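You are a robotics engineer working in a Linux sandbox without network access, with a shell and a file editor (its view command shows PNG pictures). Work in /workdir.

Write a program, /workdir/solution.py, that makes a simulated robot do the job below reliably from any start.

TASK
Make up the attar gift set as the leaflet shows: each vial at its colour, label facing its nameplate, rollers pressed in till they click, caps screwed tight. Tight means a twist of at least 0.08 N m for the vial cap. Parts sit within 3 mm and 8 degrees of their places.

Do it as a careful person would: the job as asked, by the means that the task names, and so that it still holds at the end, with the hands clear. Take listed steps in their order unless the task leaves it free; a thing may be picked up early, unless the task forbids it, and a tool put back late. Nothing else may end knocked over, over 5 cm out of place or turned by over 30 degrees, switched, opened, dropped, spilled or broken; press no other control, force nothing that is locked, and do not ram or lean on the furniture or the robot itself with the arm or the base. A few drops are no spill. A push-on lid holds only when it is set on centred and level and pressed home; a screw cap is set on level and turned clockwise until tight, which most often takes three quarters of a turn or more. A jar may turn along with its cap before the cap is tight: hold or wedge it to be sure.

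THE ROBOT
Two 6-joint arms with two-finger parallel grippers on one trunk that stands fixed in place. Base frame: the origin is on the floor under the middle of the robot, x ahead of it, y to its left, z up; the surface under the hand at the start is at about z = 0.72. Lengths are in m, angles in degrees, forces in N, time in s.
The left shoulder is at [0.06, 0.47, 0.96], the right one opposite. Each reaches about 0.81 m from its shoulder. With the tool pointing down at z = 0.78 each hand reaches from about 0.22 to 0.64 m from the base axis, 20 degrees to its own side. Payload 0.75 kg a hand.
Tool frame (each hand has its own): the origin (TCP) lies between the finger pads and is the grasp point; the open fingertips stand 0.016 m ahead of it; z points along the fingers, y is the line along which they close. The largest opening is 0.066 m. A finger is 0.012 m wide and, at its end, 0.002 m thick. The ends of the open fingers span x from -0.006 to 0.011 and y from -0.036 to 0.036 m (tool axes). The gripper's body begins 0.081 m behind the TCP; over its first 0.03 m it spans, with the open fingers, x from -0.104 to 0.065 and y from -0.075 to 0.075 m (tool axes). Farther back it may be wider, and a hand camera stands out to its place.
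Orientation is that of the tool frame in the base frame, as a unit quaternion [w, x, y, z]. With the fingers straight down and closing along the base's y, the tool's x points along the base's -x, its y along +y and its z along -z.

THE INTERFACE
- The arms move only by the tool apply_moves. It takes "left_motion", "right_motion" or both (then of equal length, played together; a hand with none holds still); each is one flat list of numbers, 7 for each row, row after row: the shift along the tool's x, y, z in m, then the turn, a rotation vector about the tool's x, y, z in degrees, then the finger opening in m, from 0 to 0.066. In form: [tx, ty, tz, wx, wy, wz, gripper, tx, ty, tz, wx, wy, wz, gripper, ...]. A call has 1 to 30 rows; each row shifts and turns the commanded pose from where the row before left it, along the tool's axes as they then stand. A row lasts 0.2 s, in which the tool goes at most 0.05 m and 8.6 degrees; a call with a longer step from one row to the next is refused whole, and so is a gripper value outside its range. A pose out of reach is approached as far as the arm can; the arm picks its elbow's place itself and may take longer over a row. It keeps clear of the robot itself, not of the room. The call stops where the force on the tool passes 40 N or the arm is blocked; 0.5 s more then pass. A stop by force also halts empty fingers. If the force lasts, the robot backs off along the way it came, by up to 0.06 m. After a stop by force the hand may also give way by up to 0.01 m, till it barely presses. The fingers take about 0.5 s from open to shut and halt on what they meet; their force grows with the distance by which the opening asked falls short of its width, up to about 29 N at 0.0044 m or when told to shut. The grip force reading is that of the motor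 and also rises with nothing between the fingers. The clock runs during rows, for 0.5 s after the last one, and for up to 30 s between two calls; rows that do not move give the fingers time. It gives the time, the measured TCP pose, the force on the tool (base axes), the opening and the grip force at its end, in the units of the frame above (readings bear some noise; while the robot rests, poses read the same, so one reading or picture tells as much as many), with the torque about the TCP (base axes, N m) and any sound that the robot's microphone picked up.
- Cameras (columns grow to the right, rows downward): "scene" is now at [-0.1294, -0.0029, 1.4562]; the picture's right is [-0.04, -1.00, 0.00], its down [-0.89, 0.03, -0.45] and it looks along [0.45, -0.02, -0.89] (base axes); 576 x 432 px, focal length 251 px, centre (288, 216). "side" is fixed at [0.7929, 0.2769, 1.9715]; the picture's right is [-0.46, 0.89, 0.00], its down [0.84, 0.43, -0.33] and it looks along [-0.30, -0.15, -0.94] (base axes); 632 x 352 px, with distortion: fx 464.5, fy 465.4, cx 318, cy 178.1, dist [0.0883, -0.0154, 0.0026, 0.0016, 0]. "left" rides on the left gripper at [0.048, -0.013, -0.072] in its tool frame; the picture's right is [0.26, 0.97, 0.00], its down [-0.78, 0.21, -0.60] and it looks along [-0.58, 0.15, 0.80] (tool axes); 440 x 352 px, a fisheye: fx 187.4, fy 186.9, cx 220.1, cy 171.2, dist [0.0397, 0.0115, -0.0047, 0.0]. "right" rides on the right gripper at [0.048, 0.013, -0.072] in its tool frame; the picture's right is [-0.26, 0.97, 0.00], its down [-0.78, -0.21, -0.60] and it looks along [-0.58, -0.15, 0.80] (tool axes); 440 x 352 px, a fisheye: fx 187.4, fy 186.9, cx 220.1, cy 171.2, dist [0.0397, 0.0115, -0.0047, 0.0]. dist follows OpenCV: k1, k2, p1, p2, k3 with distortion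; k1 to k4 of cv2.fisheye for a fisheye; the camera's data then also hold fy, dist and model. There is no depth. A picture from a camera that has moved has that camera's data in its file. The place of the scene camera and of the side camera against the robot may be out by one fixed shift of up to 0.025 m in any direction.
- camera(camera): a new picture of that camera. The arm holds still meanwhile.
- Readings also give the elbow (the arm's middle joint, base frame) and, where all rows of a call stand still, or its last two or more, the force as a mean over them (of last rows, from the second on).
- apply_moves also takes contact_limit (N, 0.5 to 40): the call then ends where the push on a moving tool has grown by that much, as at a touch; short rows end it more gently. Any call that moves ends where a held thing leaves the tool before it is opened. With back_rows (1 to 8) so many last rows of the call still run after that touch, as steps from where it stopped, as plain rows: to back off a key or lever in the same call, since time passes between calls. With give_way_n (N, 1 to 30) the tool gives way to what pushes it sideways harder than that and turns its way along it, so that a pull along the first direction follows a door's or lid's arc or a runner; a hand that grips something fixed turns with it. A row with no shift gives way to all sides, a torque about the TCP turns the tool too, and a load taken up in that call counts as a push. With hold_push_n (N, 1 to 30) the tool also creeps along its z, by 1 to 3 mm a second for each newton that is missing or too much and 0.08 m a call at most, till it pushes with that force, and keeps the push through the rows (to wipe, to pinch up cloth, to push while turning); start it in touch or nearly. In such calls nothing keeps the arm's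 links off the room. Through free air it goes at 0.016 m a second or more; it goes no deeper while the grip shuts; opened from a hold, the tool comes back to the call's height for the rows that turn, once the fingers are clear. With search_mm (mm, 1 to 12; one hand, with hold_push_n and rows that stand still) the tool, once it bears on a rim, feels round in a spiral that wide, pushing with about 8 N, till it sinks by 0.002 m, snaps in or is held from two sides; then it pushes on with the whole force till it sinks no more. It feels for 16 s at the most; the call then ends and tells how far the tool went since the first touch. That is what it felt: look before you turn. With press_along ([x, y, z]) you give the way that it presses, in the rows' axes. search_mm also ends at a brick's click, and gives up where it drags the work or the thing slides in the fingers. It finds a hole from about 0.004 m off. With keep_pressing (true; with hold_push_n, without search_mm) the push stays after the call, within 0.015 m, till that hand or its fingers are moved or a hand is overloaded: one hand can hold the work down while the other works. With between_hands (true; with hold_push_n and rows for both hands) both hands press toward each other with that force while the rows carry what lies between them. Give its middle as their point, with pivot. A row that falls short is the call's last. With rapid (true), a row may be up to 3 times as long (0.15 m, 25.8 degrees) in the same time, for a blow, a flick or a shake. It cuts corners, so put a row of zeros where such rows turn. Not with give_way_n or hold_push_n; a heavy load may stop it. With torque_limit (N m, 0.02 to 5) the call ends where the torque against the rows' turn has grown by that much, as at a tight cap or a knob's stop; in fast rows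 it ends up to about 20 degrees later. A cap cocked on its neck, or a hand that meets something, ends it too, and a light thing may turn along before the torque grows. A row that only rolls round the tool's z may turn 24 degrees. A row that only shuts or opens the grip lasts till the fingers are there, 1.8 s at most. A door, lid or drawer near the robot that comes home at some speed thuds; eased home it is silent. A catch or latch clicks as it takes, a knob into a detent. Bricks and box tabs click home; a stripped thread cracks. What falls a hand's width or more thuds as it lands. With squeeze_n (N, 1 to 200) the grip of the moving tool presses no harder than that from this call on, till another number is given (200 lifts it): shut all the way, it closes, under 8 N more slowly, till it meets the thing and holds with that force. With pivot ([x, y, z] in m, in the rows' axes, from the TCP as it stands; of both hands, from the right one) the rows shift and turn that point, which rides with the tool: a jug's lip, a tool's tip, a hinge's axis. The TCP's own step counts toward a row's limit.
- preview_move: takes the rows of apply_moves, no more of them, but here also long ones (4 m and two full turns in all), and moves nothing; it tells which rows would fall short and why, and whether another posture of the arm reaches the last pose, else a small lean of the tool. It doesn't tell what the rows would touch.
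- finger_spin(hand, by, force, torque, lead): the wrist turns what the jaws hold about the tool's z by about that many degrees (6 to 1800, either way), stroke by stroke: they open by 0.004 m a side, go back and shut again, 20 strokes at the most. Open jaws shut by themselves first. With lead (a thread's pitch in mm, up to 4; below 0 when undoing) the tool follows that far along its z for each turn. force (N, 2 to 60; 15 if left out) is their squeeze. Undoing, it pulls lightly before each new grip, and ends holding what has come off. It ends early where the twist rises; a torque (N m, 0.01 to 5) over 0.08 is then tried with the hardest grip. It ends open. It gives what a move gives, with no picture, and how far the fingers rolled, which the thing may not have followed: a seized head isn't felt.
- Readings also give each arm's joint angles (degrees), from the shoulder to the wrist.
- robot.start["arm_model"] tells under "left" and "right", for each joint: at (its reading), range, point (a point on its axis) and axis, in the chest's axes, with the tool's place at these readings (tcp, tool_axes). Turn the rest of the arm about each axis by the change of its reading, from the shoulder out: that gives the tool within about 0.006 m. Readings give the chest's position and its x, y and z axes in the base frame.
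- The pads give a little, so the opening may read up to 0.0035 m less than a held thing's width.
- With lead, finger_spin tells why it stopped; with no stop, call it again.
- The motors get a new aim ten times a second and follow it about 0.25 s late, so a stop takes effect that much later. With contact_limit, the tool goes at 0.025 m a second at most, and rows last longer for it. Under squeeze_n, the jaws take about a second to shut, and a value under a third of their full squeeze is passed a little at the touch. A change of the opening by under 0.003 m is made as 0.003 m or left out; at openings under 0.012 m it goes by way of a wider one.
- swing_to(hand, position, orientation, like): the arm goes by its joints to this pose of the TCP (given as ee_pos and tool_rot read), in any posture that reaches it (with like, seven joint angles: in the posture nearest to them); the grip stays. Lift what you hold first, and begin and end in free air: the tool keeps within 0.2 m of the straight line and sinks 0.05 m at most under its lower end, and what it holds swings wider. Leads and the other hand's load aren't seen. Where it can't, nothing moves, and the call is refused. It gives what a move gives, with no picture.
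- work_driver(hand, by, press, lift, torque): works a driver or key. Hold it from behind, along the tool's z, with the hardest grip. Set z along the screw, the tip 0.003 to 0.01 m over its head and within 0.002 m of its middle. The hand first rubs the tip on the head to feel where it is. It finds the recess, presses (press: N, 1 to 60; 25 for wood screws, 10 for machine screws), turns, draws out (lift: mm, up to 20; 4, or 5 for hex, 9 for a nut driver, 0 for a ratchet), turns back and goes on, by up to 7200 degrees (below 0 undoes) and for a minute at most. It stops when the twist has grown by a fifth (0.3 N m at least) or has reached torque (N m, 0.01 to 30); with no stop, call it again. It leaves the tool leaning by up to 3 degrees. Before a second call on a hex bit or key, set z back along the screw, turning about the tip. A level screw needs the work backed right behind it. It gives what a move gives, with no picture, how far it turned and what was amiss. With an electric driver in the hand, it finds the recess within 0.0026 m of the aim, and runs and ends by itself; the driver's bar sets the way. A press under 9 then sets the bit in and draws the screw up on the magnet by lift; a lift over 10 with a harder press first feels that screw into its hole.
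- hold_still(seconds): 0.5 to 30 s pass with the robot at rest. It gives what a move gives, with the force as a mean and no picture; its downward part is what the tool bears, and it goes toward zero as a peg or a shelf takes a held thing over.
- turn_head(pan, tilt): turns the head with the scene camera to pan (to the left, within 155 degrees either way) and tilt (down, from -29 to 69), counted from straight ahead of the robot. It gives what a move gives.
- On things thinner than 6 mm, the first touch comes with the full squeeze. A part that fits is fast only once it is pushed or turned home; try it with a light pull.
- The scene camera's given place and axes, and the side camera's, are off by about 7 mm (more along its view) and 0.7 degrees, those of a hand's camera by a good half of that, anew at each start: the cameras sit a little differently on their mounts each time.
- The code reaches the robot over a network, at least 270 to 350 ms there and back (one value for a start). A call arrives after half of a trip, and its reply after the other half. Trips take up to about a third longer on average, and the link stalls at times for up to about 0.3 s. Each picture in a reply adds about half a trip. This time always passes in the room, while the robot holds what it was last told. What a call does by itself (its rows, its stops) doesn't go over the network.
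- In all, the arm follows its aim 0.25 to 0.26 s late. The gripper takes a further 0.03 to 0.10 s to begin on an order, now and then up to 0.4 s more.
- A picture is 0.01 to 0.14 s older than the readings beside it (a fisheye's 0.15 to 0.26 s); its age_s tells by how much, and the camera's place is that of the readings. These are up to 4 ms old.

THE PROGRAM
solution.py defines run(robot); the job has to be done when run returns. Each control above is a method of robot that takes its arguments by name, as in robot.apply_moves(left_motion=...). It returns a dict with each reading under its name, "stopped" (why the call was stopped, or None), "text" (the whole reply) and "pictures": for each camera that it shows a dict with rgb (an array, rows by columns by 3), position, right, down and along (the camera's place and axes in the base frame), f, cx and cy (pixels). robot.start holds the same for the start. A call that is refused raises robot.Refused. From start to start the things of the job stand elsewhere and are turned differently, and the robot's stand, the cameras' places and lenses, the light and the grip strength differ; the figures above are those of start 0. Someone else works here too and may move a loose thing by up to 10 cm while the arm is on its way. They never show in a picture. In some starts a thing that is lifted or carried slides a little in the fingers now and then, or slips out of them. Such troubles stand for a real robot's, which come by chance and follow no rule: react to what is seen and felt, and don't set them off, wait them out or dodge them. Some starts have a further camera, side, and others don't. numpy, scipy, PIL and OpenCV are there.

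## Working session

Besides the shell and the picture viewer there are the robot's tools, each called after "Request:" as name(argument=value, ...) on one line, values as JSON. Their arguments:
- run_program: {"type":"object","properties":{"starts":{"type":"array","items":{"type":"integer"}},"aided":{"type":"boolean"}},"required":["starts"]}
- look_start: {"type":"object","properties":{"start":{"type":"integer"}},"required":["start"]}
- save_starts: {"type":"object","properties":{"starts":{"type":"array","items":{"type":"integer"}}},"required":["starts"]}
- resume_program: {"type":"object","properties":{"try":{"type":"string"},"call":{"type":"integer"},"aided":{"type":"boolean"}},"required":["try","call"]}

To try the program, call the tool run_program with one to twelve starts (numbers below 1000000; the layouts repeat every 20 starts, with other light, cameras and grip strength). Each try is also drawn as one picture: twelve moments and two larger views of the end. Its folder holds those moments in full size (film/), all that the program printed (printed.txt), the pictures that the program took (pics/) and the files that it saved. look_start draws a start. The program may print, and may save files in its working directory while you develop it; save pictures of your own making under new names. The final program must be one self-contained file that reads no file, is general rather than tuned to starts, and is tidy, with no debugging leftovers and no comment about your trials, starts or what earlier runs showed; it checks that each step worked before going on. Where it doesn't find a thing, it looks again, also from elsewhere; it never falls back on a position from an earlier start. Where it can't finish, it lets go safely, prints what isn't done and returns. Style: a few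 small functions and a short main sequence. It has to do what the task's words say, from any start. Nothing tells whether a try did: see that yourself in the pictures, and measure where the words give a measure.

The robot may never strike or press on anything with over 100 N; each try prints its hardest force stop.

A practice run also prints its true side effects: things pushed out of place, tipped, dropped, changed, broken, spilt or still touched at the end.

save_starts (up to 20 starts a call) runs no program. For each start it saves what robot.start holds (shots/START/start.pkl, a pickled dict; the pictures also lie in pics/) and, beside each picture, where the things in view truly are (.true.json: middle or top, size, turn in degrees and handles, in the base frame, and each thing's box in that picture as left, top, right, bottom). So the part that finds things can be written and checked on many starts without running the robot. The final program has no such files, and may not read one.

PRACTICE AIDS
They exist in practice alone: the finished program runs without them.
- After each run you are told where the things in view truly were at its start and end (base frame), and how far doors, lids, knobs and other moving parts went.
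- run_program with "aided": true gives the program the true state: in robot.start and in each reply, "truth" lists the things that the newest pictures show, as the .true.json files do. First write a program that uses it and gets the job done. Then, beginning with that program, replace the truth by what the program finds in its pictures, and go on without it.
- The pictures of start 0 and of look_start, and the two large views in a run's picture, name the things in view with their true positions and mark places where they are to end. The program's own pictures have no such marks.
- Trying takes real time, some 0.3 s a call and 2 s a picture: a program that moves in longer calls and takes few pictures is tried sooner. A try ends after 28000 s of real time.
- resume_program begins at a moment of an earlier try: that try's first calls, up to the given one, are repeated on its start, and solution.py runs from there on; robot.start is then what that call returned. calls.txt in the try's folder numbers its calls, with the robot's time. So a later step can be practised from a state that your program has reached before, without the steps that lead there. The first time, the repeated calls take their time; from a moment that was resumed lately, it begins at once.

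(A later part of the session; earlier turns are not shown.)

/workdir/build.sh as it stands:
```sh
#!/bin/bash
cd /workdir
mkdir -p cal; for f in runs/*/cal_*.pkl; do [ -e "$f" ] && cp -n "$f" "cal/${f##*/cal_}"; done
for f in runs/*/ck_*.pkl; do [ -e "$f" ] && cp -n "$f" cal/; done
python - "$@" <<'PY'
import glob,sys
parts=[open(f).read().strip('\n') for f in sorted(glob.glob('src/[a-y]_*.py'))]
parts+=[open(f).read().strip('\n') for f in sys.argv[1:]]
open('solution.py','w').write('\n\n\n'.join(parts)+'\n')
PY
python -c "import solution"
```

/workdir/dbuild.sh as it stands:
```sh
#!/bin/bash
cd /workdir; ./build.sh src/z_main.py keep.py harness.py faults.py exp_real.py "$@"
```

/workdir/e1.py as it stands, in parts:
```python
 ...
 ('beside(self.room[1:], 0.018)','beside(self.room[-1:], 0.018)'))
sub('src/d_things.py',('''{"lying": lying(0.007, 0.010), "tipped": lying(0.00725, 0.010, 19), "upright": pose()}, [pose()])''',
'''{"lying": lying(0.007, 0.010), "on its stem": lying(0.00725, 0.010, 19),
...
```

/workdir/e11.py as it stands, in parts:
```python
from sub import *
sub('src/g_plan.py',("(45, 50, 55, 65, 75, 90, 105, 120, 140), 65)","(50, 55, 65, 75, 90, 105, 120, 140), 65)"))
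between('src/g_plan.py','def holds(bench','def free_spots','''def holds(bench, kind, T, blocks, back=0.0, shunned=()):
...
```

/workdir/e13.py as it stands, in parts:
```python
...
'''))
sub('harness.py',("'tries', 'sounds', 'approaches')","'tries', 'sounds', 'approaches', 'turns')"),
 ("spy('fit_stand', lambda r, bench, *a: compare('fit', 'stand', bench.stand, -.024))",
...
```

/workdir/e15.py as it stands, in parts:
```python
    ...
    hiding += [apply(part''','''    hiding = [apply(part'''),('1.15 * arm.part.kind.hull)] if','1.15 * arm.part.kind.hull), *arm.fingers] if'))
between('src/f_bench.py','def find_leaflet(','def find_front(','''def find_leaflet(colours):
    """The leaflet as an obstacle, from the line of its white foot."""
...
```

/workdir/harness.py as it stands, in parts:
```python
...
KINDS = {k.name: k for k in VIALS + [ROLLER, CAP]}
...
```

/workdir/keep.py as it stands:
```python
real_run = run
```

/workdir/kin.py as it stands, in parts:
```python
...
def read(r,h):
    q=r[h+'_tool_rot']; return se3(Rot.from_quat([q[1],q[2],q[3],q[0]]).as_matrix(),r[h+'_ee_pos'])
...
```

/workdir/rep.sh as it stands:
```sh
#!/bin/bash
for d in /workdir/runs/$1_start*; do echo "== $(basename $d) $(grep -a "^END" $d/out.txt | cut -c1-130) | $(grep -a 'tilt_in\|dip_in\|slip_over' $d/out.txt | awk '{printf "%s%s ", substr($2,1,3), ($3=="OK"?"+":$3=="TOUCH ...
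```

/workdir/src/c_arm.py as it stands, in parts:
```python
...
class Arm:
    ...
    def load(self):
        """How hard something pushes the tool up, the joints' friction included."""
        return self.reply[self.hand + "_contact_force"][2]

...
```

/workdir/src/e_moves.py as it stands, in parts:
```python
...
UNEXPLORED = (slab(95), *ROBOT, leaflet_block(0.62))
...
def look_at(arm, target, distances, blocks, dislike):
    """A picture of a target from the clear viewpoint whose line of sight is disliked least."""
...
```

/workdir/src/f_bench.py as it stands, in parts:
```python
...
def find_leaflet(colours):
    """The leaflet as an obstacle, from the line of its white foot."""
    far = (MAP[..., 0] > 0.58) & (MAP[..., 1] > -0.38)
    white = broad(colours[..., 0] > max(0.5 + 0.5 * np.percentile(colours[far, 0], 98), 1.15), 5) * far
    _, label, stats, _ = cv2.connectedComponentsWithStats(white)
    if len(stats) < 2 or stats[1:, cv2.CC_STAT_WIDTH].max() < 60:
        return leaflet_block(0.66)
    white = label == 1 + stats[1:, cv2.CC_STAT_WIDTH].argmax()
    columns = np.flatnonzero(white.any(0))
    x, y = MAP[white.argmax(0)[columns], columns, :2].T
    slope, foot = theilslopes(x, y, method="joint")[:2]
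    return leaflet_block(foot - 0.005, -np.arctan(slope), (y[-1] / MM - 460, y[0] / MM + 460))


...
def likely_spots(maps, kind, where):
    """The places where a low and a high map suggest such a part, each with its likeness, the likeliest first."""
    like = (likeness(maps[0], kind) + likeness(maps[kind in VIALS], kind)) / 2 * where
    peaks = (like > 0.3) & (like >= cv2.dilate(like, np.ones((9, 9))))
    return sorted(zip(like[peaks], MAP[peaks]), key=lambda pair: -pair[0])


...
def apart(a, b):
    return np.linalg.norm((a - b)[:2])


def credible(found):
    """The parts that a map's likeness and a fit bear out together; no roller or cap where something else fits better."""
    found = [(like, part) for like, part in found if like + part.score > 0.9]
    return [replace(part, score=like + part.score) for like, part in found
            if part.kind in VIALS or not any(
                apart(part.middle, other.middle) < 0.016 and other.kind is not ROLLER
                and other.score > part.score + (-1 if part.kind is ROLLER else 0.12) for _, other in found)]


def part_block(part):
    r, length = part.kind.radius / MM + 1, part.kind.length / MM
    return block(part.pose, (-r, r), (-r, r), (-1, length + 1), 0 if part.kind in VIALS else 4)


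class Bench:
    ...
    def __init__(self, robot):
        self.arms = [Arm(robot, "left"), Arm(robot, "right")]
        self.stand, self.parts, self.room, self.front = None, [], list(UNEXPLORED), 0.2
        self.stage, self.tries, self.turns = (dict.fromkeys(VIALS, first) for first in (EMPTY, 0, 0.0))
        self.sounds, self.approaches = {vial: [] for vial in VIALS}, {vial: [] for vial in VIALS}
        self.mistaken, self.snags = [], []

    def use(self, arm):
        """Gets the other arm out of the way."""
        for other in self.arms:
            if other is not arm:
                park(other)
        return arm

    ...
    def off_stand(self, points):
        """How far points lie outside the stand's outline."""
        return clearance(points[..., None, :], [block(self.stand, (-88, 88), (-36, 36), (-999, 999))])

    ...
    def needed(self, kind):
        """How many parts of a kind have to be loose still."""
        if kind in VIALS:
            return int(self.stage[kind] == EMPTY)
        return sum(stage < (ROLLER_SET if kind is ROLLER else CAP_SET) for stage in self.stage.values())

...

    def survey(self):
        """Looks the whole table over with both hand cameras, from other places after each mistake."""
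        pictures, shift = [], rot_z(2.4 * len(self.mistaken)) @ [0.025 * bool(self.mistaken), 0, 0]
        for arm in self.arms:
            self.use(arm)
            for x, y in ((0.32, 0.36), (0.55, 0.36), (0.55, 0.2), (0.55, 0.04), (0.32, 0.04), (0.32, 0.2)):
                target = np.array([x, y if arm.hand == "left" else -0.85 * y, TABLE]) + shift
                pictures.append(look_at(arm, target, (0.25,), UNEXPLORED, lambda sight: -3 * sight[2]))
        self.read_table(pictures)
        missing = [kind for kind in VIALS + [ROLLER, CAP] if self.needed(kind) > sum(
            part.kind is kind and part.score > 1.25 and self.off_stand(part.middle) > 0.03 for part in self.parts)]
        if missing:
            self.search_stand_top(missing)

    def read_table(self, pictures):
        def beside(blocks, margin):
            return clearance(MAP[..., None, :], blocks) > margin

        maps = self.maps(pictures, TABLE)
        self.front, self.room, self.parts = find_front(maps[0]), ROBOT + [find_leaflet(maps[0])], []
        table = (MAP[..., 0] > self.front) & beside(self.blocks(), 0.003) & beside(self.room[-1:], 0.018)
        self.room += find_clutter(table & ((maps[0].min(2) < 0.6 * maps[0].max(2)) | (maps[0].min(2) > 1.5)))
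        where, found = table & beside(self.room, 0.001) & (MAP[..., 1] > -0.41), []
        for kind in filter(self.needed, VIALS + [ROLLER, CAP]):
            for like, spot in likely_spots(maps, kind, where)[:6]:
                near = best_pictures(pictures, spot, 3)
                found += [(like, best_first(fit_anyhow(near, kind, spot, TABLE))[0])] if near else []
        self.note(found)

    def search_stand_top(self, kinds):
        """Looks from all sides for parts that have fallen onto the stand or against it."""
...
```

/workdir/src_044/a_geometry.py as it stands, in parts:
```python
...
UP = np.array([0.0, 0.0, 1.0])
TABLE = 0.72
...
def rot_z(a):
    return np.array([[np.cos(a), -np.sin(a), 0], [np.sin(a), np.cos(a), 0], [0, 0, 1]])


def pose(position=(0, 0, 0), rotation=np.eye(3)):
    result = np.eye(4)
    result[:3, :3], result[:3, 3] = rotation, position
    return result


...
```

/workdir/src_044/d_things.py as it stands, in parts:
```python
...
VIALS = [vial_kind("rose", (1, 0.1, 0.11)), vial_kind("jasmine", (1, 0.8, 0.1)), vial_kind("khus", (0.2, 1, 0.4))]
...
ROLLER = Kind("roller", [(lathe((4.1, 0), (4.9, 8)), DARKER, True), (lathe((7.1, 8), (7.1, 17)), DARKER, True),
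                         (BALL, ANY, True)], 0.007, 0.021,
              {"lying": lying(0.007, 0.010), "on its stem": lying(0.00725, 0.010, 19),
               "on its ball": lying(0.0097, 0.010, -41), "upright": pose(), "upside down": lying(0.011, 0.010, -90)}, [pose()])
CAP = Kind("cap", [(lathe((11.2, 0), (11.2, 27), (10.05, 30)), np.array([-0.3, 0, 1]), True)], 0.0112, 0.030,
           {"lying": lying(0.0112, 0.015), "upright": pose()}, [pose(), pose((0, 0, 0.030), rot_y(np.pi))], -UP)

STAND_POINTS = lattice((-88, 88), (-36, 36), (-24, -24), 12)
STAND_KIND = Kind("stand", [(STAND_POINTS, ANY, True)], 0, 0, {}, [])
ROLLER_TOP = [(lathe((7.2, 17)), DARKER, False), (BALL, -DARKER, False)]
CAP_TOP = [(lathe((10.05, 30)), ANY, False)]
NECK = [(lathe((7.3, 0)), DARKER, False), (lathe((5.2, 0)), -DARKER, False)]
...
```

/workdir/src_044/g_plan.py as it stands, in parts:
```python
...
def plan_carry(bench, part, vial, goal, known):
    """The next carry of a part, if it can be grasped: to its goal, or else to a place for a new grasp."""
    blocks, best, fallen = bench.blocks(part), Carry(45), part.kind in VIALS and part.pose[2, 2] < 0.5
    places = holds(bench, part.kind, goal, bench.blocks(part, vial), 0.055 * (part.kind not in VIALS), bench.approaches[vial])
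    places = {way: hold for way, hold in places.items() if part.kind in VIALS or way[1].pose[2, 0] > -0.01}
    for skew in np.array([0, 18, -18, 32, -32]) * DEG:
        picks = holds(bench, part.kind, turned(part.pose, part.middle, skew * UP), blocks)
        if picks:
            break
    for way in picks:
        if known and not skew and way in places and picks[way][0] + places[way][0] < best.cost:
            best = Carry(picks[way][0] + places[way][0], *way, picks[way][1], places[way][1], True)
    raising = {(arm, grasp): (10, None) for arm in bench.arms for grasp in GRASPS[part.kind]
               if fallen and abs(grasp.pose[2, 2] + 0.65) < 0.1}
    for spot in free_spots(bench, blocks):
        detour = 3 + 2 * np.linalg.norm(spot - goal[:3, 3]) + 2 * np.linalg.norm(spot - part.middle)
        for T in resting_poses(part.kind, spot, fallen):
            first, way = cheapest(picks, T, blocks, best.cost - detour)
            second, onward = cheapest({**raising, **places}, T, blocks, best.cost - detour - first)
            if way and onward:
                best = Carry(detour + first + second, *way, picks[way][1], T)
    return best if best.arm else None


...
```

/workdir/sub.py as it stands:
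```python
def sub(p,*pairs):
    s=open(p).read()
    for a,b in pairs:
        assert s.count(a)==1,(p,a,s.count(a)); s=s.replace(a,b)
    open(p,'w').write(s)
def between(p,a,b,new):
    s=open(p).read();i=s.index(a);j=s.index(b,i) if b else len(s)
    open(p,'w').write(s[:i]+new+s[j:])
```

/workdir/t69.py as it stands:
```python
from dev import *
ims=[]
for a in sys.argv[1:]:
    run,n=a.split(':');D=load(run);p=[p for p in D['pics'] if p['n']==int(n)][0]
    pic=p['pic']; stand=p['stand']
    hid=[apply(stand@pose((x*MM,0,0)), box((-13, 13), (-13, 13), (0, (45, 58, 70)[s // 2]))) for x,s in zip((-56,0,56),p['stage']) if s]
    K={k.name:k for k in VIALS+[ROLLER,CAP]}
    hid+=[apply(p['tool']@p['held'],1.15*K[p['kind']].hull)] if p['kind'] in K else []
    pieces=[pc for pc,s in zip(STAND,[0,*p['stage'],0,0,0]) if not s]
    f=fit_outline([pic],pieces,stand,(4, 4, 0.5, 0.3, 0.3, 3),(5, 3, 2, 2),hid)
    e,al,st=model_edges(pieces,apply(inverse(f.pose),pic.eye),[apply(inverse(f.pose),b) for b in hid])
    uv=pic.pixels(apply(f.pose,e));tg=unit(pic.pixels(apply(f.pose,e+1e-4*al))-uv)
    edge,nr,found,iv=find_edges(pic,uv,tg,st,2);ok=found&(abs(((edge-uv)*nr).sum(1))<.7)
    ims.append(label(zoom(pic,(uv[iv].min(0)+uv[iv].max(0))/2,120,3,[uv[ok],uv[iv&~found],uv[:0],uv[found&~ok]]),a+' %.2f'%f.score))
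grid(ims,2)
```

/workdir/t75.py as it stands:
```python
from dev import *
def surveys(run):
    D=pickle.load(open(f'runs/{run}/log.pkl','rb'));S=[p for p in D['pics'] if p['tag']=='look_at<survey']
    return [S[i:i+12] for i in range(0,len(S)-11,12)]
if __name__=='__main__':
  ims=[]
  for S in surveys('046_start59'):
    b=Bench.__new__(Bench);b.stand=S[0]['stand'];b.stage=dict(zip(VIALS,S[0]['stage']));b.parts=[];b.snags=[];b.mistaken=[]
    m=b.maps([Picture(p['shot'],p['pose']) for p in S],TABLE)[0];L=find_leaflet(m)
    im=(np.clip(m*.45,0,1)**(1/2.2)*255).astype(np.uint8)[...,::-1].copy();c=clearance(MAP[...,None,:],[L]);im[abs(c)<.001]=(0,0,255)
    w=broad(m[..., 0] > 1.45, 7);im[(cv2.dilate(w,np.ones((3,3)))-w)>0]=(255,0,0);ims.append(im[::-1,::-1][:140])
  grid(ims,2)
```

View /workdir/v/a.png

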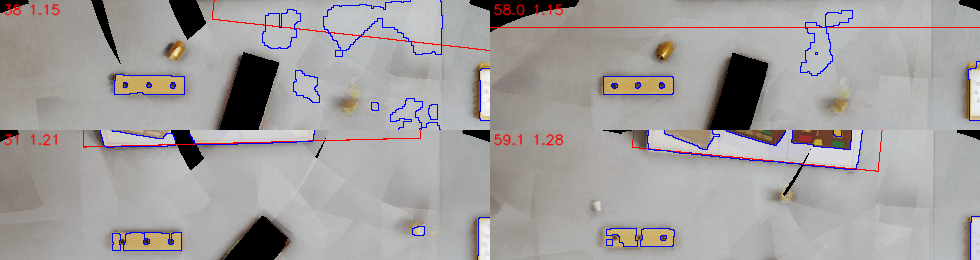

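```bash
cd /workdir && export OMP_NUM_THREADS=1 && cat > e16.py <<'E'
from sub import *
sub('src/f_bench.py',('np.percentile(colours[far, 0], 98), 1.15)','np.percentile(colours[far, 0], 99), 1.27)'),
 ('peaks = (like > 0.3)','peaks = (like > (0.2 if kind in VIALS else 0.3))'),
 ('self.mistaken, self.snags = [], []','self.mistaken, self.snags, self.rounds = [], [], 0'))
between('src/f_bench.py','def credible(','def part_block(','''def credible(found):
    """The parts that a map's likeness and a fit bear out together, unless something else there is likelier."""
    def yields(like, part, other_like, other):
        if other.kind is ROLLER or apart(part.middle, other.middle) > 0.016:
            return False
        lead = other.score - part.score
        return part.kind is ROLLER or (lead > 0.12 if part.kind is CAP else lead + other_like - like > 0.4)

    found = [(like, part) for like, part in found if like + part.score > 0.9]
    return [replace(part, score=like + part.score) for like, part in found
            if not any(yields(like, part, *other) for other in found)]


''')
between('src/f_bench.py','    def survey(','    def read_table(','''    def survey(self):
        """Looks the table over; where parts are missing, once more, and then at the stand's top."""
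        pictures = []
        for _ in range(2):
            pictures += self.table_pictures()
            self.read_table(pictures)
            sure = [part.kind for part in self.parts if part.score > 1.25 and self.off_stand(part.middle) > 0.03]
            missing = [kind for kind in KINDS if sure.count(kind) < self.needed(kind)]
            if not missing:
                return
        self.search_stand_top(missing)

    def table_pictures(self):
        """Pictures of the whole table by both hand cameras, from other places each time."""
        pictures, shift = [], rot_z(2.4 * self.rounds) @ [0.025 * bool(self.rounds), 0, 0]
        self.rounds += 1
        for arm in self.arms:
            self.use(arm)
            for x, y in ((0.32, 0.36), (0.55, 0.36), (0.55, 0.2), (0.55, 0.04), (0.32, 0.04), (0.32, 0.2)):
                target = np.array([x, y if arm.hand == "left" else -0.85 * y, TABLE]) + shift
                pictures.append(look_at(arm, target, (0.25,), UNEXPLORED, lambda sight: -3 * sight[2]))
        return pictures

''')
sub('src/f_bench.py',('filter(self.needed, VIALS + [ROLLER, CAP])','filter(self.needed, KINDS)'))
sub('src/d_things.py',('-UP)\n\n\nSTAND_POINTS','-UP)\nKINDS = VIALS + [ROLLER, CAP]\n\nSTAND_POINTS'))
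s=open('harness.py').read().replace('KINDS','BY_NAME');open('harness.py','w').write(s)
E
python e16.py; sed -i "s/p\['tag'\]=='look_at<survey'/p['tag'] in ('look_at<survey','look_at<table_pictures')/" t75.py; python t77.py | tr '|' '\n' | grep "MISSING\|default\|rank \(0/\|1/[23]\|2/3\)\|\[ *[1-9][0-9]* .*\] \| [1-9][0-9]\]" | cut -c1-170; python - <<'E'
import glob,re,collections
C=collections.defaultdict(str)
for f in sorted(glob.glob('/workdir/runs/0[34][0-9]_*/out.txt')):
    if f[14:17]<'036':continue
    k=None
    for l in open(f,errors='ignore'):
        w=l.split()
        if l.startswith('PLAN') and 'final' in l and w[1] in('rose','jasmine','khus'): k=round(float(w[-1]),1)+0;C[k]+=' '
        elif 'tilt_in' in l: C[k]+='+' if 'OK' in l else '-'
for k in sorted(C): print(k,dict(collections.Counter(C[k].split())))
E
```

```text
 38 default [-76 -69] false roller 0.95 [0.37 0.15] rank 3/3 
 55.1 [-10 -9] false roller 1.54 [ 0.49 -0.17] rank 2/3 false cap 1.43 [ 0.52 -0.17] rank 3/3 false roller 1.04 [0.28 0.07] rank 4/3 
 58.0 default [-76 -69] 
 59.1 [-8 -6] MISSING jasmine [0.585, -0.068, 0.75] 
 59.2 [-8 -5] MISSING jasmine [0.585, -0.068, 0.75] 
-0.8 {'-': 1}
-0.7 {'-': 1}
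-0.3 {'+': 5}
-0.2 {'+': 16, '-+': 1}
0.0 {'+': 59, '-+': 1}
0.2 {'+': 5}
0.3 {}
0.5 {'-+': 1}
0.7 {'+': 1}
```

```bash
cd /workdir && export OMP_NUM_THREADS=1 && python - <<'E'
from sub import *
sub('src/g_plan.py',('if part.kind in VIALS or way[1].pose[2, 0] > -0.01}','if way[1].pose[2, 0] > (-0.4 if part.kind in VIALS else -0.01)}'))
E
cat > moved.py <<'E'
import pickle,sys,glob,numpy as np
# things that changed place on the table between two pictures while nothing was held
for f in sorted(sum([glob.glob(f'runs/{r}*/log.pkl') for r in sys.argv[1:]],[])):
    P=pickle.load(open(f,'rb'))['pics'];known=[];out=[]
    for k,p in enumerate(P):
        for t in p['truth'] or []:
            c=np.array(t['centre'])
            if c[2]>.756 and 'leaflet' not in t['name'] or 'stand' in t['name']: continue
            m=[e for e in known if e[0]==t['name'] and np.linalg.norm(e[1]-c)<.004]
            if not m:
                if p['n']>76 and 'released' not in p['tag'] and c[1]>-.4: out.append('n%d %s %s %s'%(p['n'],p['tag'].split('<')[-1][:7],t['name'][:7],c[:2].tolist()))
                known.append((t['name'],c))
    print(f[5:-8],'; '.join(out))
E
python moved.py 046; python t69.py 046_start53:357
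```

```text
046_start50 n450 inspect vial ca [0.433, 0.435]
046_start51 
046_start52 n359 fetch vial ca [0.251, 0.133]
046_start53 
046_start54 
046_start55 n148 look_ar jasmine [0.513, -0.172]
046_start56 
046_start57 
046_start58 
046_start59 n121 look_ar rose at [0.389, -0.255]; n560 inspect leaflet [0.765, -0.007]
```

View /workdir/v/a.png

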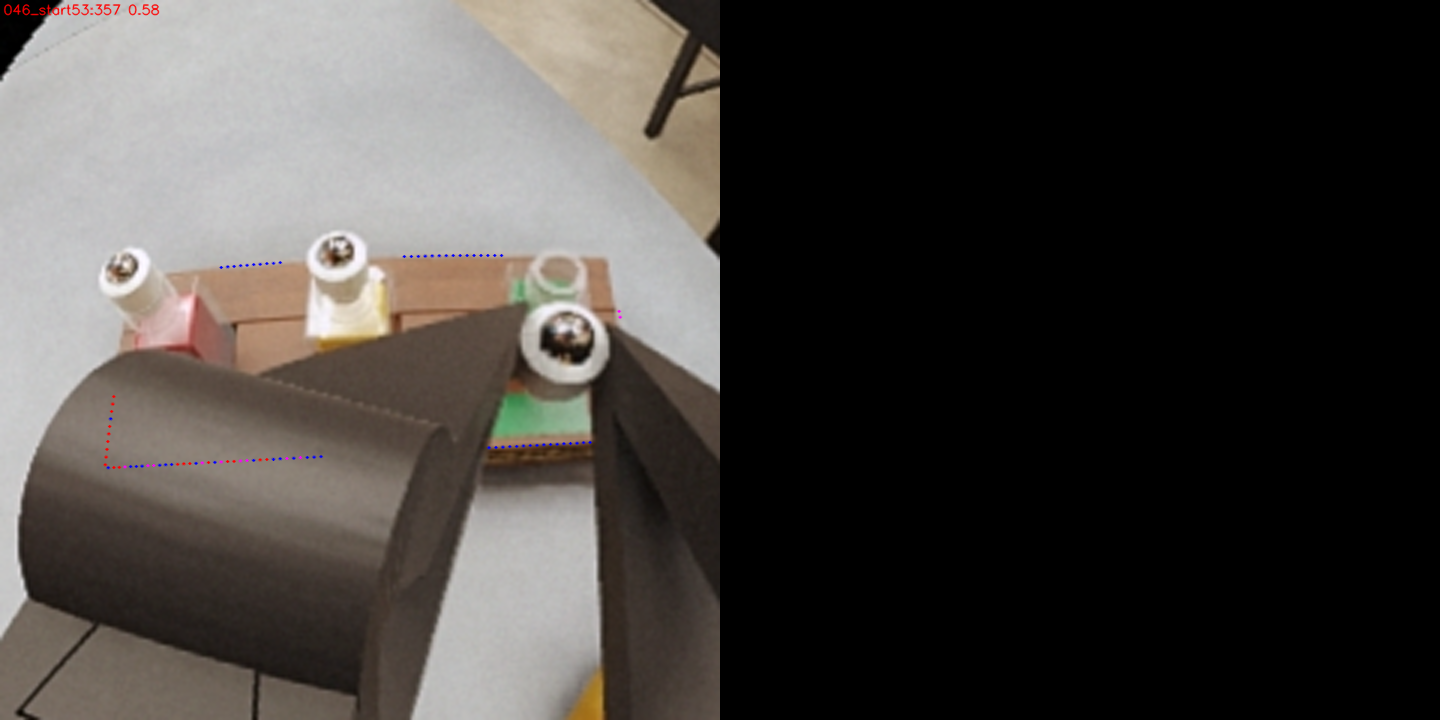

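```bash
cd /workdir && ./dbuild.sh && python -m pyflakes solution.py 2>&1 | grep -v "redefinition\|imported but" | head
```

```text
python3.13: No module named pyflakes
```

Request:
run_program(starts=[60,61,62,63,64,65,66,67,68,69], aided=true)

```text
start 60: the program ran to its end; ended at 2035 s after 1022 calls; force stops 0; side effects: none; picture: runs/047_start60/film.png
truly, at the start (base frame, m): attar gift stand middle [0.485, 0.002, 0.732], turned 151.0 degrees; rose attar vial middle [0.527, -0.17, 0.75], turned 90.0 degrees; jasmine attar vial middle [0.567, -0.125, 0.75], turned 30.0 degrees; khus attar vial middle [0.291, -0.125, 0.75], turned -87.0 degrees; roller plug middle [0.428, 0.217, 0.727], turned -162.0 degrees; vial cap middle [0.281, 0.079, 0.731], turned 138.0 degrees; roller plug middle [0.479, 0.336, 0.727], turned -47.0 degrees; vial cap middle [0.38, 0.214, 0.731], turned 80.0 degrees; roller plug middle [0.3, 0.26, 0.727], turned -111.0 degrees; vial cap middle [0.446, 0.422, 0.731], turned -178.0 degrees
truly, at the end (base frame, m): attar gift stand middle [0.33, -0.038, 0.732], turned -173.0 degrees; rose attar vial middle [0.386, -0.031, 0.758], turned -173.0 degrees; jasmine attar vial middle [0.33, -0.038, 0.758], turned -171.0 degrees; khus attar vial middle [0.274, -0.044, 0.758], turned -174.0 degrees; roller plug middle [0.386, -0.031, 0.791], turned 54.0 degrees; vial cap middle [0.274, -0.044, 0.791], turned -79.0 degrees; vial cap middle [0.386, -0.031, 0.791], turned -53.0 degrees; vial cap middle [0.33, -0.038, 0.791], turned 83.0 degrees; new dial middle [0.49, -0.49, 0.727], turned -90.0 degrees; knurled dome nut middle [0.42, -0.74, 0.784], turned -90.0 degrees; minute hand middle [0.439,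 -0.74, 0.774], turned -90.0 degrees; hour hand middle [0.432, -0.74, 0.765], turned -90.0 degrees; knurled ring nut middle [0.42, -0.74, 0.757], turned -90.0 degrees; stained dial middle [0.42, -0.74, 0.757], turned -90.0 degrees; onyx clock case middle [0.414, -0.74, 0.752], turned -90.0 degrees
91, 791, 791, 791]
[5, 5, 5] troubles 2

start 61: the program ran to its end; ended at 1747 s after 815 calls; force stops 0; side effects: none; picture: runs/047_start61/film.png
truly, at the start (base frame, m): attar gift stand middle [0.475, 0.044, 0.732], turned -45.0 degrees; rose attar vial middle [0.51, -0.096, 0.75], turned -142.0 degrees; jasmine attar vial middle [0.462, -0.224, 0.75], turned -19.0 degrees; khus attar vial middle [0.478, -0.174, 0.75], turned 129.0 degrees; roller plug middle [0.6, 0.071, 0.727], turned -115.0 degrees; vial cap middle [0.272, 0.041, 0.731], turned 58.0 degrees; roller plug middle [0.572, 0.205, 0.727], turned -78.0 degrees; vial cap middle [0.306, 0.203, 0.731], turned 168.0 degrees; roller plug middle [0.372, 0.171, 0.727], turned 130.0 degrees; vial cap middle [0.368, 0.337, 0.731], turned 107.0 degrees; leaflet middle [0.742, -0.054, 0.853], turned -94.0 degrees
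truly, at the end (base frame, m): attar gift stand middle [0.34, -0.047, 0.732], turned 1.0 degrees; rose attar vial middle [0.284, -0.048, 0.758], turned 0.0 degrees; jasmine attar vial middle [0.341, -0.047, 0.758], turned 2.0 degrees; khus attar vial middle [0.397, -0.047, 0.758], turned 0.0 degrees; roller plug middle [0.284, -0.048, 0.791], turned 62.0 degrees; vial cap middle [0.397, -0.047, 0.791], turned 148.0 degrees; roller plug middle [0.397, -0.047, 0.791], turned 48.0 degrees; vial cap middle [0.341, -0.047, 0.792], turned -112.0 degrees; roller plug middle [0.341, -0.047, 0.791], turned -54.0 degrees; vial cap middle [0.284, -0.048, 0.791], turned -120.0 degrees; new dial middle [0.49, -0.49, 0.727], turned -90.0 degrees; knurled dome nut middle [0.42, -0.74, 0.784], turned -90.0 degrees; minute hand middle [0.439, -0.74, 0.774], turned -90.0 degrees; hour hand middle [0.432, -0.74, 0.765], turned -90.0 degrees; knurled ring nut middle [0.42, -0.74, 0.757], turned -90.0 degrees; stained dial middle [0.42, -0.74, 0.757], turned -90.0 degrees
91, 791, 791, 792]
[5, 5, 5] troubles 0

start 62: the program ran to its end; ended at 1828 s after 898 calls; force stops 0; side effects: none; picture: runs/047_start62/film.png
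truly, at the start (base frame, m): attar gift stand middle [0.515, -0.023, 0.732], turned 20.0 degrees; rose attar vial middle [0.613, -0.146, 0.75], turned -65.0 degrees; jasmine attar vial middle [0.541, -0.142, 0.75], turned -63.0 degrees; khus attar vial middle [0.334, -0.106, 0.75], turned 146.0 degrees; roller plug middle [0.33, -0.003, 0.727], turned 86.0 degrees; vial cap middle [0.38, 0.089, 0.731], turned -49.0 degrees; roller plug middle [0.515, 0.103, 0.727], turned 74.0 degrees; vial cap middle [0.412, 0.213, 0.731], turned -153.0 degrees; roller plug middle [0.494, 0.246, 0.727], turned 146.0 degrees; vial cap middle [0.37, 0.142, 0.731], turned 70.0 degrees
truly, at the end (base frame, m): attar gift stand middle [0.393, -0.03, 0.732], turned 94.0 degrees; rose attar vial middle [0.398, -0.086, 0.758], turned 93.0 degrees; jasmine attar vial middle [0.393, -0.03, 0.758], turned 93.0 degrees; khus attar vial middle [0.39, 0.025, 0.758], turned 95.0 degrees; vial cap middle [0.398, -0.086, 0.791], turned -49.0 degrees; vial cap middle [0.393, -0.03, 0.791], turned -110.0 degrees; vial cap middle [0.39, 0.025, 0.791], turned -145.0 degrees; new dial middle [0.54, -0.49, 0.727], turned -90.0 degrees; knurled dome nut middle [0.47, -0.74, 0.784], turned -90.0 degrees; minute hand middle [0.489, -0.74, 0.774], turned -90.0 degrees; hour hand middle [0.482, -0.74, 0.765], turned -90.0 degrees; knurled ring nut middle [0.47, -0.74, 0.757], turned -90.0 degrees; stained dial middle [0.47, -0.74, 0.757], turned -90.0 degrees; onyx clock case middle [0.464, -0.74, 0.752], turned -90.0 degrees
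91, 791, 791, 791]
[5, 5, 5] troubles 0

start 63: the program ran to its end; ended at 1868 s after 901 calls; force stops 0; side effects: none; picture: runs/047_start63/film.png
truly, at the start (base frame, m): attar gift stand middle [0.47, 0.029, 0.732], turned 16.0 degrees; rose attar vial middle [0.435, -0.089, 0.75], turned -83.0 degrees; jasmine attar vial middle [0.495, -0.102, 0.75], turned 66.0 degrees; khus attar vial middle [0.416, -0.166, 0.75], turned -28.0 degrees; roller plug middle [0.455, 0.365, 0.727], turned -12.0 degrees; vial cap middle [0.326, 0.075, 0.731], turned -139.0 degrees; roller plug middle [0.467, 0.265, 0.727], turned 133.0 degrees; vial cap middle [0.4, 0.196, 0.731], turned 109.0 degrees; roller plug middle [0.348, 0.274, 0.727], turned 137.0 degrees; vial cap middle [0.327, 0.204, 0.731], turned 90.0 degrees
truly, at the end (base frame, m): attar gift stand middle [0.344, -0.058, 0.732], turned 29.0 degrees; rose attar vial middle [0.295, -0.085, 0.758], turned 31.0 degrees; jasmine attar vial middle [0.344, -0.058, 0.758], turned 27.0 degrees; khus attar vial middle [0.394, -0.031, 0.758], turned 31.0 degrees; vial cap middle [0.344, -0.058, 0.791], turned -129.0 degrees; vial cap middle [0.295, -0.085, 0.792], turned -130.0 degrees; vial cap middle [0.394, -0.031, 0.791], turned -119.0 degrees; new dial middle [0.49, -0.49, 0.727], turned -90.0 degrees; knurled dome nut middle [0.42, -0.74, 0.784], turned -90.0 degrees; minute hand middle [0.439, -0.74, 0.774], turned -90.0 degrees; hour hand middle [0.432, -0.74, 0.765], turned -90.0 degrees; knurled ring nut middle [0.42, -0.74, 0.757], turned -90.0 degrees; stained dial middle [0.42, -0.74, 0.757], turned -90.0 degrees; onyx clock case middle [0.414, -0.74, 0.752], turned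 -90.0 degrees
91, 791, 791, 792]
[5, 5, 5] troubles 1

start 64: the program ran to its end; ended at 1940 s after 955 calls; force stops 0; side effects: none; picture: runs/047_start64/film.png
truly, at the start (base frame, m): attar gift stand middle [0.418, 0.071, 0.732], turned 106.0 degrees; rose attar vial middle [0.495, -0.154, 0.75], turned -127.0 degrees; jasmine attar vial middle [0.521, -0.228, 0.75], turned -134.0 degrees; khus attar vial middle [0.426, -0.205, 0.75], turned -69.0 degrees; roller plug middle [0.613, 0.187, 0.727], turned 75.0 degrees; vial cap middle [0.56, 0.116, 0.731], turned -116.0 degrees; roller plug middle [0.579, 0.233, 0.727], turned 65.0 degrees; vial cap middle [0.288, 0.205, 0.731], turned -103.0 degrees; roller plug middle [0.266, 0.145, 0.727], turned 78.0 degrees; vial cap middle [0.379, 0.225, 0.731], turned -125.0 degrees; leaflet middle [0.756, 0.051, 0.853], turned -93.0 degrees
truly, at the end (base frame, m): attar gift stand middle [0.332, -0.031, 0.732], turned 107.0 degrees; rose attar vial middle [0.348, -0.085, 0.758], turned 106.0 degrees; jasmine attar vial middle [0.332, -0.031, 0.758], turned 104.0 degrees; khus attar vial middle [0.316, 0.023, 0.758], turned 106.0 degrees; vial cap middle [0.316, 0.023, 0.791], turned -137.0 degrees; vial cap middle [0.348, -0.085, 0.792], turned -114.0 degrees; vial cap middle [0.332, -0.031, 0.791], turned -134.0 degrees; new dial middle [0.49, -0.49, 0.727], turned -90.0 degrees; knurled dome nut middle [0.42, -0.74, 0.784], turned -90.0 degrees; minute hand middle [0.439, -0.74, 0.774], turned -90.0 degrees; hour hand middle [0.432, -0.74, 0.765], turned -90.0 degrees; knurled ring nut middle [0.42, -0.74, 0.757], turned -90.0 degrees; stained dial middle [0.42, -0.74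, 0.757], turned -90.0 degrees; onyx clock case middle [0.414, -0.74, 0.752], turned -90.0 degrees
91, 791, 791, 792]
[5, 5, 5] troubles 1

start 65: the program ran to its end; ended at 1987 s after 944 calls; force stops 0; side effects: none; picture: runs/047_start65/film.png
truly, at the start (base frame, m): attar gift stand middle [0.519, 0.009, 0.732], turned 95.0 degrees; rose attar vial middle [0.502, -0.22, 0.75], turned -153.0 degrees; jasmine attar vial middle [0.563, -0.15, 0.75], turned 93.0 degrees; khus attar vial middle [0.369, -0.1, 0.75], turned -34.0 degrees; roller plug middle [0.307, 0.32, 0.727], turned -55.0 degrees; vial cap middle [0.468, 0.265, 0.731], turned 64.0 degrees; vial cap middle [0.457, 0.342, 0.731], turned -31.0 degrees; roller plug middle [0.523, 0.26, 0.727], turned -174.0 degrees; vial cap middle [0.6, 0.399, 0.731], turned 126.0 degrees
truly, at the end (base frame, m): attar gift stand middle [0.361, -0.026, 0.732], turned 80.0 degrees; rose attar vial middle [0.351, -0.08, 0.758], turned 80.0 degrees; jasmine attar vial middle [0.36, -0.025, 0.758], turned 79.0 degrees; khus attar vial middle [0.371, 0.029, 0.758], turned 79.0 degrees; vial cap middle [0.351, -0.08, 0.791], turned 22.0 degrees; vial cap middle [0.36, -0.025, 0.792], turned -139.0 degrees; vial cap middle [0.371, 0.029, 0.791], turned -150.0 degrees; new dial middle [0.54, -0.44, 0.727], turned -90.0 degrees; knurled dome nut middle [0.47, -0.69, 0.784], turned -90.0 degrees; minute hand middle [0.49, -0.69, 0.774], turned -90.0 degrees; hour hand middle [0.482, -0.69, 0.765], turned -90.0 degrees; knurled ring nut middle [0.47, -0.69, 0.757], turned -90.0 degrees; stained dial middle [0.47, -0.69, 0.757], turned -90.0 degrees; onyx clock case middle [0.464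, -0.69, 0.752], turned -90.0 degrees
91, 791, 791, 792]
[5, 5, 5] troubles 3

start 66: the program ran to its end; ended at 1691 s after 787 calls; force stops 0; side effects: none; picture: runs/047_start66/film.png
truly, at the start (base frame, m): attar gift stand middle [0.504, -0.09, 0.732], turned -27.0 degrees; rose attar vial middle [0.519, -0.312, 0.75], turned -47.0 degrees; jasmine attar vial middle [0.589, -0.197, 0.75], turned 29.0 degrees; khus attar vial middle [0.305, -0.122, 0.75], turned -130.0 degrees; roller plug middle [0.336, 0.088, 0.727], turned -84.0 degrees; vial cap middle [0.341, 0.143, 0.731], turned -57.0 degrees; roller plug middle [0.385, 0.209, 0.727], turned -103.0 degrees; vial cap middle [0.415, 0.153, 0.731], turned 71.0 degrees; roller plug middle [0.544, 0.009, 0.727], turned 32.0 degrees; vial cap middle [0.422, 0.279, 0.731], turned 176.0 degrees; new dial middle [0.49, -0.49, 0.727], turned -90.0 degrees; leaflet middle [0.749, -0.07, 0.853], turned -99.0 degrees
truly, at the end (base frame, m): attar gift stand middle [0.346, -0.029, 0.732], turned -28.0 degrees; rose attar vial middle [0.296, -0.002, 0.758], turned -28.0 degrees; jasmine attar vial middle [0.345, -0.029, 0.758], turned -29.0 degrees; khus attar vial middle [0.395, -0.055, 0.758], turned -29.0 degrees; roller plug middle [0.345, -0.029, 0.791], turned 56.0 degrees; vial cap middle [0.296, -0.002, 0.792], turned -158.0 degrees; vial cap middle [0.345, -0.029, 0.791], turned -131.0 degrees; roller plug middle [0.296, -0.002, 0.791], turned -61.0 degrees; vial cap middle [0.395, -0.055, 0.792], turned -110.0 degrees; new dial middle [0.49, -0.49, 0.727], turned -90.0 degrees; knurled dome nut middle [0.42, -0.74, 0.784], turned -90.0 degrees; minute hand middle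 [0.44, -0.74, 0.774], turned -90.0 degrees; hour hand middle [0.432, -0.74, 0.765], turned -90.0 degrees; knurled ring nut middle [0.42, -0.74, 0.757], turned -90.0 degrees; stained dial middle [0.42, -0.74, 0.757], turned -90.0 degrees; onyx clock case middle [0.414, -0.74, 0.752], turned -90.0 degrees
91, 791, 792, 792]
[5, 5, 5] troubles 0

start 67: the program ran to its end; ended at 1782 s after 849 calls; force stops 0; side effects: none; picture: runs/047_start67/film.png
truly, at the start (base frame, m): attar gift stand middle [0.403, -0.007, 0.732], turned -180.0 degrees; rose attar vial middle [0.477, -0.293, 0.75], turned 173.0 degrees; jasmine attar vial middle [0.384, -0.173, 0.75], turned -121.0 degrees; khus attar vial middle [0.26, -0.127, 0.75], turned -56.0 degrees; roller plug middle [0.517, 0.099, 0.727], turned 145.0 degrees; vial cap middle [0.321, 0.139, 0.731], turned 136.0 degrees; vial cap middle [0.357, 0.079, 0.731], turned -29.0 degrees; roller plug middle [0.282, -0.001, 0.727], turned -122.0 degrees; vial cap middle [0.342, 0.284, 0.731], turned -42.0 degrees; new dial middle [0.49, -0.49, 0.727], turned -90.0 degrees
truly, at the end (base frame, m): attar gift stand middle [0.374, -0.087, 0.732], turned 178.0 degrees; rose attar vial middle [0.429, -0.089, 0.758], turned 180.0 degrees; jasmine attar vial middle [0.374, -0.087, 0.758], turned 175.0 degrees; khus attar vial middle [0.318, -0.084, 0.758], turned 177.0 degrees; vial cap middle [0.318, -0.084, 0.791], turned -96.0 degrees; vial cap middle [0.429, -0.089, 0.791], turned -85.0 degrees; vial cap middle [0.374, -0.087, 0.791], turned -124.0 degrees; new dial middle [0.49, -0.49, 0.727], turned -90.0 degrees; knurled dome nut middle [0.42, -0.74, 0.784], turned -90.0 degrees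; minute hand middle [0.44, -0.74, 0.774], turned -90.0 degrees; hour hand middle [0.432, -0.74, 0.765], turned -90.0 degrees; knurled ring nut middle [0.42, -0.74, 0.757], turned -90.0 degrees; stained dial middle [0.42, -0.74, 0.757], turned -90.0 degrees; onyx clock case middle [0.414, -0.74, 0.752], turned -90.0 degrees
58, 791, 791, 791]
[5, 5, 5] troubles 0

start 68: the program ran to its end; ended at 1781 s after 860 calls; force stops 0; side effects: none; picture: runs/047_start68/film.png
truly, at the start (base frame, m): attar gift stand middle [0.482, 0.092, 0.732], turned -104.0 degrees; rose attar vial middle [0.436, -0.184, 0.75], turned -104.0 degrees; jasmine attar vial middle [0.484, -0.076, 0.75], turned -167.0 degrees; khus attar vial middle [0.325, -0.122, 0.75], turned -46.0 degrees; roller plug middle [0.247, 0.059, 0.727], turned 176.0 degrees; vial cap middle [0.326, 0.135, 0.731], turned -42.0 degrees; roller plug middle [0.391, 0.354, 0.727], turned -90.0 degrees; vial cap middle [0.235, 0.126, 0.731], turned -178.0 degrees; roller plug middle [0.294, -0.01, 0.727], turned -164.0 degrees; vial cap middle [0.314, 0.247, 0.731], turned 72.0 degrees; leaflet middle [0.727, 0.089, 0.853], turned -92.0 degrees
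truly, at the end (base frame, m): attar gift stand middle [0.388, -0.033, 0.732], turned -78.0 degrees; rose attar vial middle [0.377, 0.022, 0.758], turned -79.0 degrees; jasmine attar vial middle [0.388, -0.033, 0.758], turned -77.0 degrees; khus attar vial middle [0.4, -0.087, 0.758], turned -78.0 degrees; vial cap middle [0.377, 0.022, 0.791], turned -123.0 degrees; vial cap middle [0.388, -0.033, 0.791], turned -63.0 degrees; vial cap middle [0.4, -0.087, 0.791], turned 1.0 degrees; new dial middle [0.44, -0.44, 0.727], turned -90.0 degrees; knurled dome nut middle [0.37, -0.69, 0.784], turned -90.0 degrees; minute hand middle [0.389, -0.69, 0.774], turned -90.0 degrees; hour hand middle [0.382, -0.69, 0.765], turned -90.0 degrees; knurled ring nut middle [0.37, -0.69, 0.757], turned -90.0 degrees; stained dial middle [0.37, -0.69, 0.757], turned -90.0 degrees; onyx clock case middle [0.364, -0.69, 0.752], turned -90.0 degrees; leaflet middle [0.719, -0.69, 0.853], turned -90.0 degrees
91, 791, 791, 791]
[5, 5, 5] troubles 1

start 69: the program ran to its end; ended at 1939 s after 872 calls; force stops 0; side effects: none; picture: runs/047_start69/film.png
truly, at the start (base frame, m): attar gift stand middle [0.489, 0.013, 0.732], turned -86.0 degrees; rose attar vial middle [0.417, -0.181, 0.75], turned 142.0 degrees; jasmine attar vial middle [0.51, -0.17, 0.75], turned -44.0 degrees; khus attar vial middle [0.309, -0.157, 0.75], turned -20.0 degrees; roller plug middle [0.395, 0.138, 0.727], turned 102.0 degrees; vial cap middle [0.367, 0.057, 0.731], turned 4.0 degrees; roller plug middle [0.415, 0.22, 0.727], turned -123.0 degrees; vial cap middle [0.257, 0.138, 0.731], turned 104.0 degrees; roller plug middle [0.28, -0.045, 0.727], turned 39.0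 degrees; vial cap middle [0.4, 0.317, 0.731], turned 41.0 degrees
truly, at the end (base frame, m): attar gift stand middle [0.362, -0.031, 0.732], turned -40.0 degrees; rose attar vial middle [0.319, 0.006, 0.758], turned -43.0 degrees; jasmine attar vial middle [0.362, -0.031, 0.758], turned -40.0 degrees; khus attar vial middle [0.404, -0.067, 0.758], turned -41.0 degrees; vial cap middle [0.404, -0.067, 0.792], turned -118.0 degrees; vial cap middle [0.362, -0.031, 0.791], turned -115.0 degrees; vial cap middle [0.319, 0.006, 0.792], turned -131.0 degrees; new dial middle [0.44, -0.49, 0.727], turned -90.0 degrees; knurled dome nut middle [0.37, -0.74, 0.784], turned -90.0 degrees; minute hand middle [0.389, -0.74, 0.774], turned -90.0 degrees; hour hand middle [0.382, -0.74, 0.765], turned -90.0 degrees; knurled ring nut middle [0.37, -0.74, 0.757], turned -90.0 degrees; stained dial middle [0.37, -0.74, 0.757], turned -90.0 degrees; onyx clock case middle [0.364, -0.74, 0.752], turned -90.0 degrees; leaflet middle [0.719, -0.74, 0.853], turned -90.0 degrees
58, 791, 792, 792]
[5, 5, 5] troubles 1
```

```bash
cd /workdir; ./rep.sh 047 | sed 's/1[45][0-9] /F/g; s/758, 758, 758, //'; python moved.py 047
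```

```text
== 047_start60 END [5, 5, 5] troubles 2 yaws [0, 2, -1] z [791, 791, 791, 791] | ros+ jas- jas- jas- jas- jas- khu+ jas+ rol. rol+ rol. rol+ rol. rol+ cap+ cap+ cap+ | turns FFFFFF4 5 FFFFF138 12 FFFFFF3 
TROUBLE n230 the jasmine has shifted in the fingers
TROUBLE n581 the cap has shifted in the fingers
== 047_start61 END [5, 5, 5] troubles 0 yaws [-1, 1, -1] z [791, 791, 791, 791, 791, 792] | ros+ jas+ khu+ rol. rol+ rol. rol+ rol. rol- rol+ cap+ cap+ cap+ | turns FFFFFF3 6 FFFFF139 6 FFFFFF4 
== 047_start62 END [5, 5, 5] troubles 0 yaws [-1, -1, 1] z [791, 791, 791, 791] | ros+ jas+ khu+ rol. rol+ rol. rol+ rol. rol- rol+ cap+ cap+ cap+ | turns FFFFFF10 6 FFFFFF12 16 FFFFFF4 4 
== 047_start63 END [5, 5, 5] troubles 1 yaws [2, -2, 2] z [791, 791, 791, 791, 791, 792] | ros+ jas+ khu+ rol. rol+ rol. rol+ rol. rol+ cap+ cap+ cap+ | turns FFFFFF9 7 FFFFFF2 7 FFFFFF3 2 
TROUBLE n212 the roller is not where it was seen
SWEEP roller [0.47 0.18 0.73] shift [-26.39  42.47   0.  ] left z [ 0.34  0.01 -0.94]
== 047_start64 END [5, 5, 5] troubles 1 yaws [-1, -3, -1] z [791, 791, 791, 792] | ros+ jas+ khu- khu- khu- khu- khu- khu+ rol. rol+ rol. rol+ rol. rol+ cap+ cap+ cap+ | turns FFFFFF13 14 FFFFFF13 11 FFFFFF19 1 
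TROUBLE n78 the stand is not where it was seen
== 047_start65 END [5, 5, 5] troubles 3 yaws [0, -1, -1] z [791, 791, 791, 792] | ros+ jas+ khu+ rol. rol+ rol. rol+ rol. rol+ cap+ cap+ cap+ | turns FFFFFF30 FFFFF134 14 FFFFFF38 
TROUBLE n201 the stand is not where it was seen
SWEEP roller [0.52 0.26 0.73] shift [-68.44 -41.43   0.  ] left z [-0. -0. -1.]
TROUBLE n337 the roller is not where it was seen
TROUBLE n450 the roller is not where it was seen
== 047_start66 END [5, 5, 5] troubles 0 yaws [0, -1, -1] z [791, 791, 791, 792, 792] | ros+ jas+ khu+ rol. rol- rol+ rol. rol+ rol. rol- rol+ cap+ cap+ cap+ | turns FFFFFF11 10 FFFFFF10 7 FFFFFF10 
== 047_start67 END [5, 5, 5] troubles 0 yaws [2, -3, -1] z [791, 791, 791] | ros+ jas+ khu+ rol. rol- rol+ rol. rol+ rol. rol+ cap+ cap+ cap+ | turns FFFFFF10 10 FFFFF138 26 FFFFFF2 5 
== 047_start68 END [5, 5, 5] troubles 1 yaws [-1, 1, 0] z [791, 791, 791, 791, 791] | ros+ jas+ khu+ rol. rol+ rol. rol+ rol. rol. rol+ cap+ cap+ cap+ | turns FFFFFF8 7 FFFFFF3 FFFFFF23 4 
TROUBLE n354 the khus vial's neck is not where it should be
== 047_start69 END [5, 5, 5] troubles 1 yaws [-3, 0, -1] z [791, 792, 792] | jas+ khu+ ros+ rol. rol+ rol. rol+ rol. rol- rol+ cap+ cap+ cap+ | turns FFFFFF14 13 FFFFFF6 FFFFF137 17 
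TROUBLE n110 the arm was stopped on its way
047_start60 n571 inspect vial ca [0.329, 0.142]
047_start61 
047_start62 
047_start63 n204 inspect roller  [0.472, 0.187]; n335 inspect roller  [0.432, 0.21]
047_start64 
047_start65 n333 inspect vial ca [0.412, 0.276]; n333 inspect roller  [0.5, 0.248]
047_start66 
047_start67 
047_start68 
047_start69 n114 look_ar rose at [0.384, -0.176]
```

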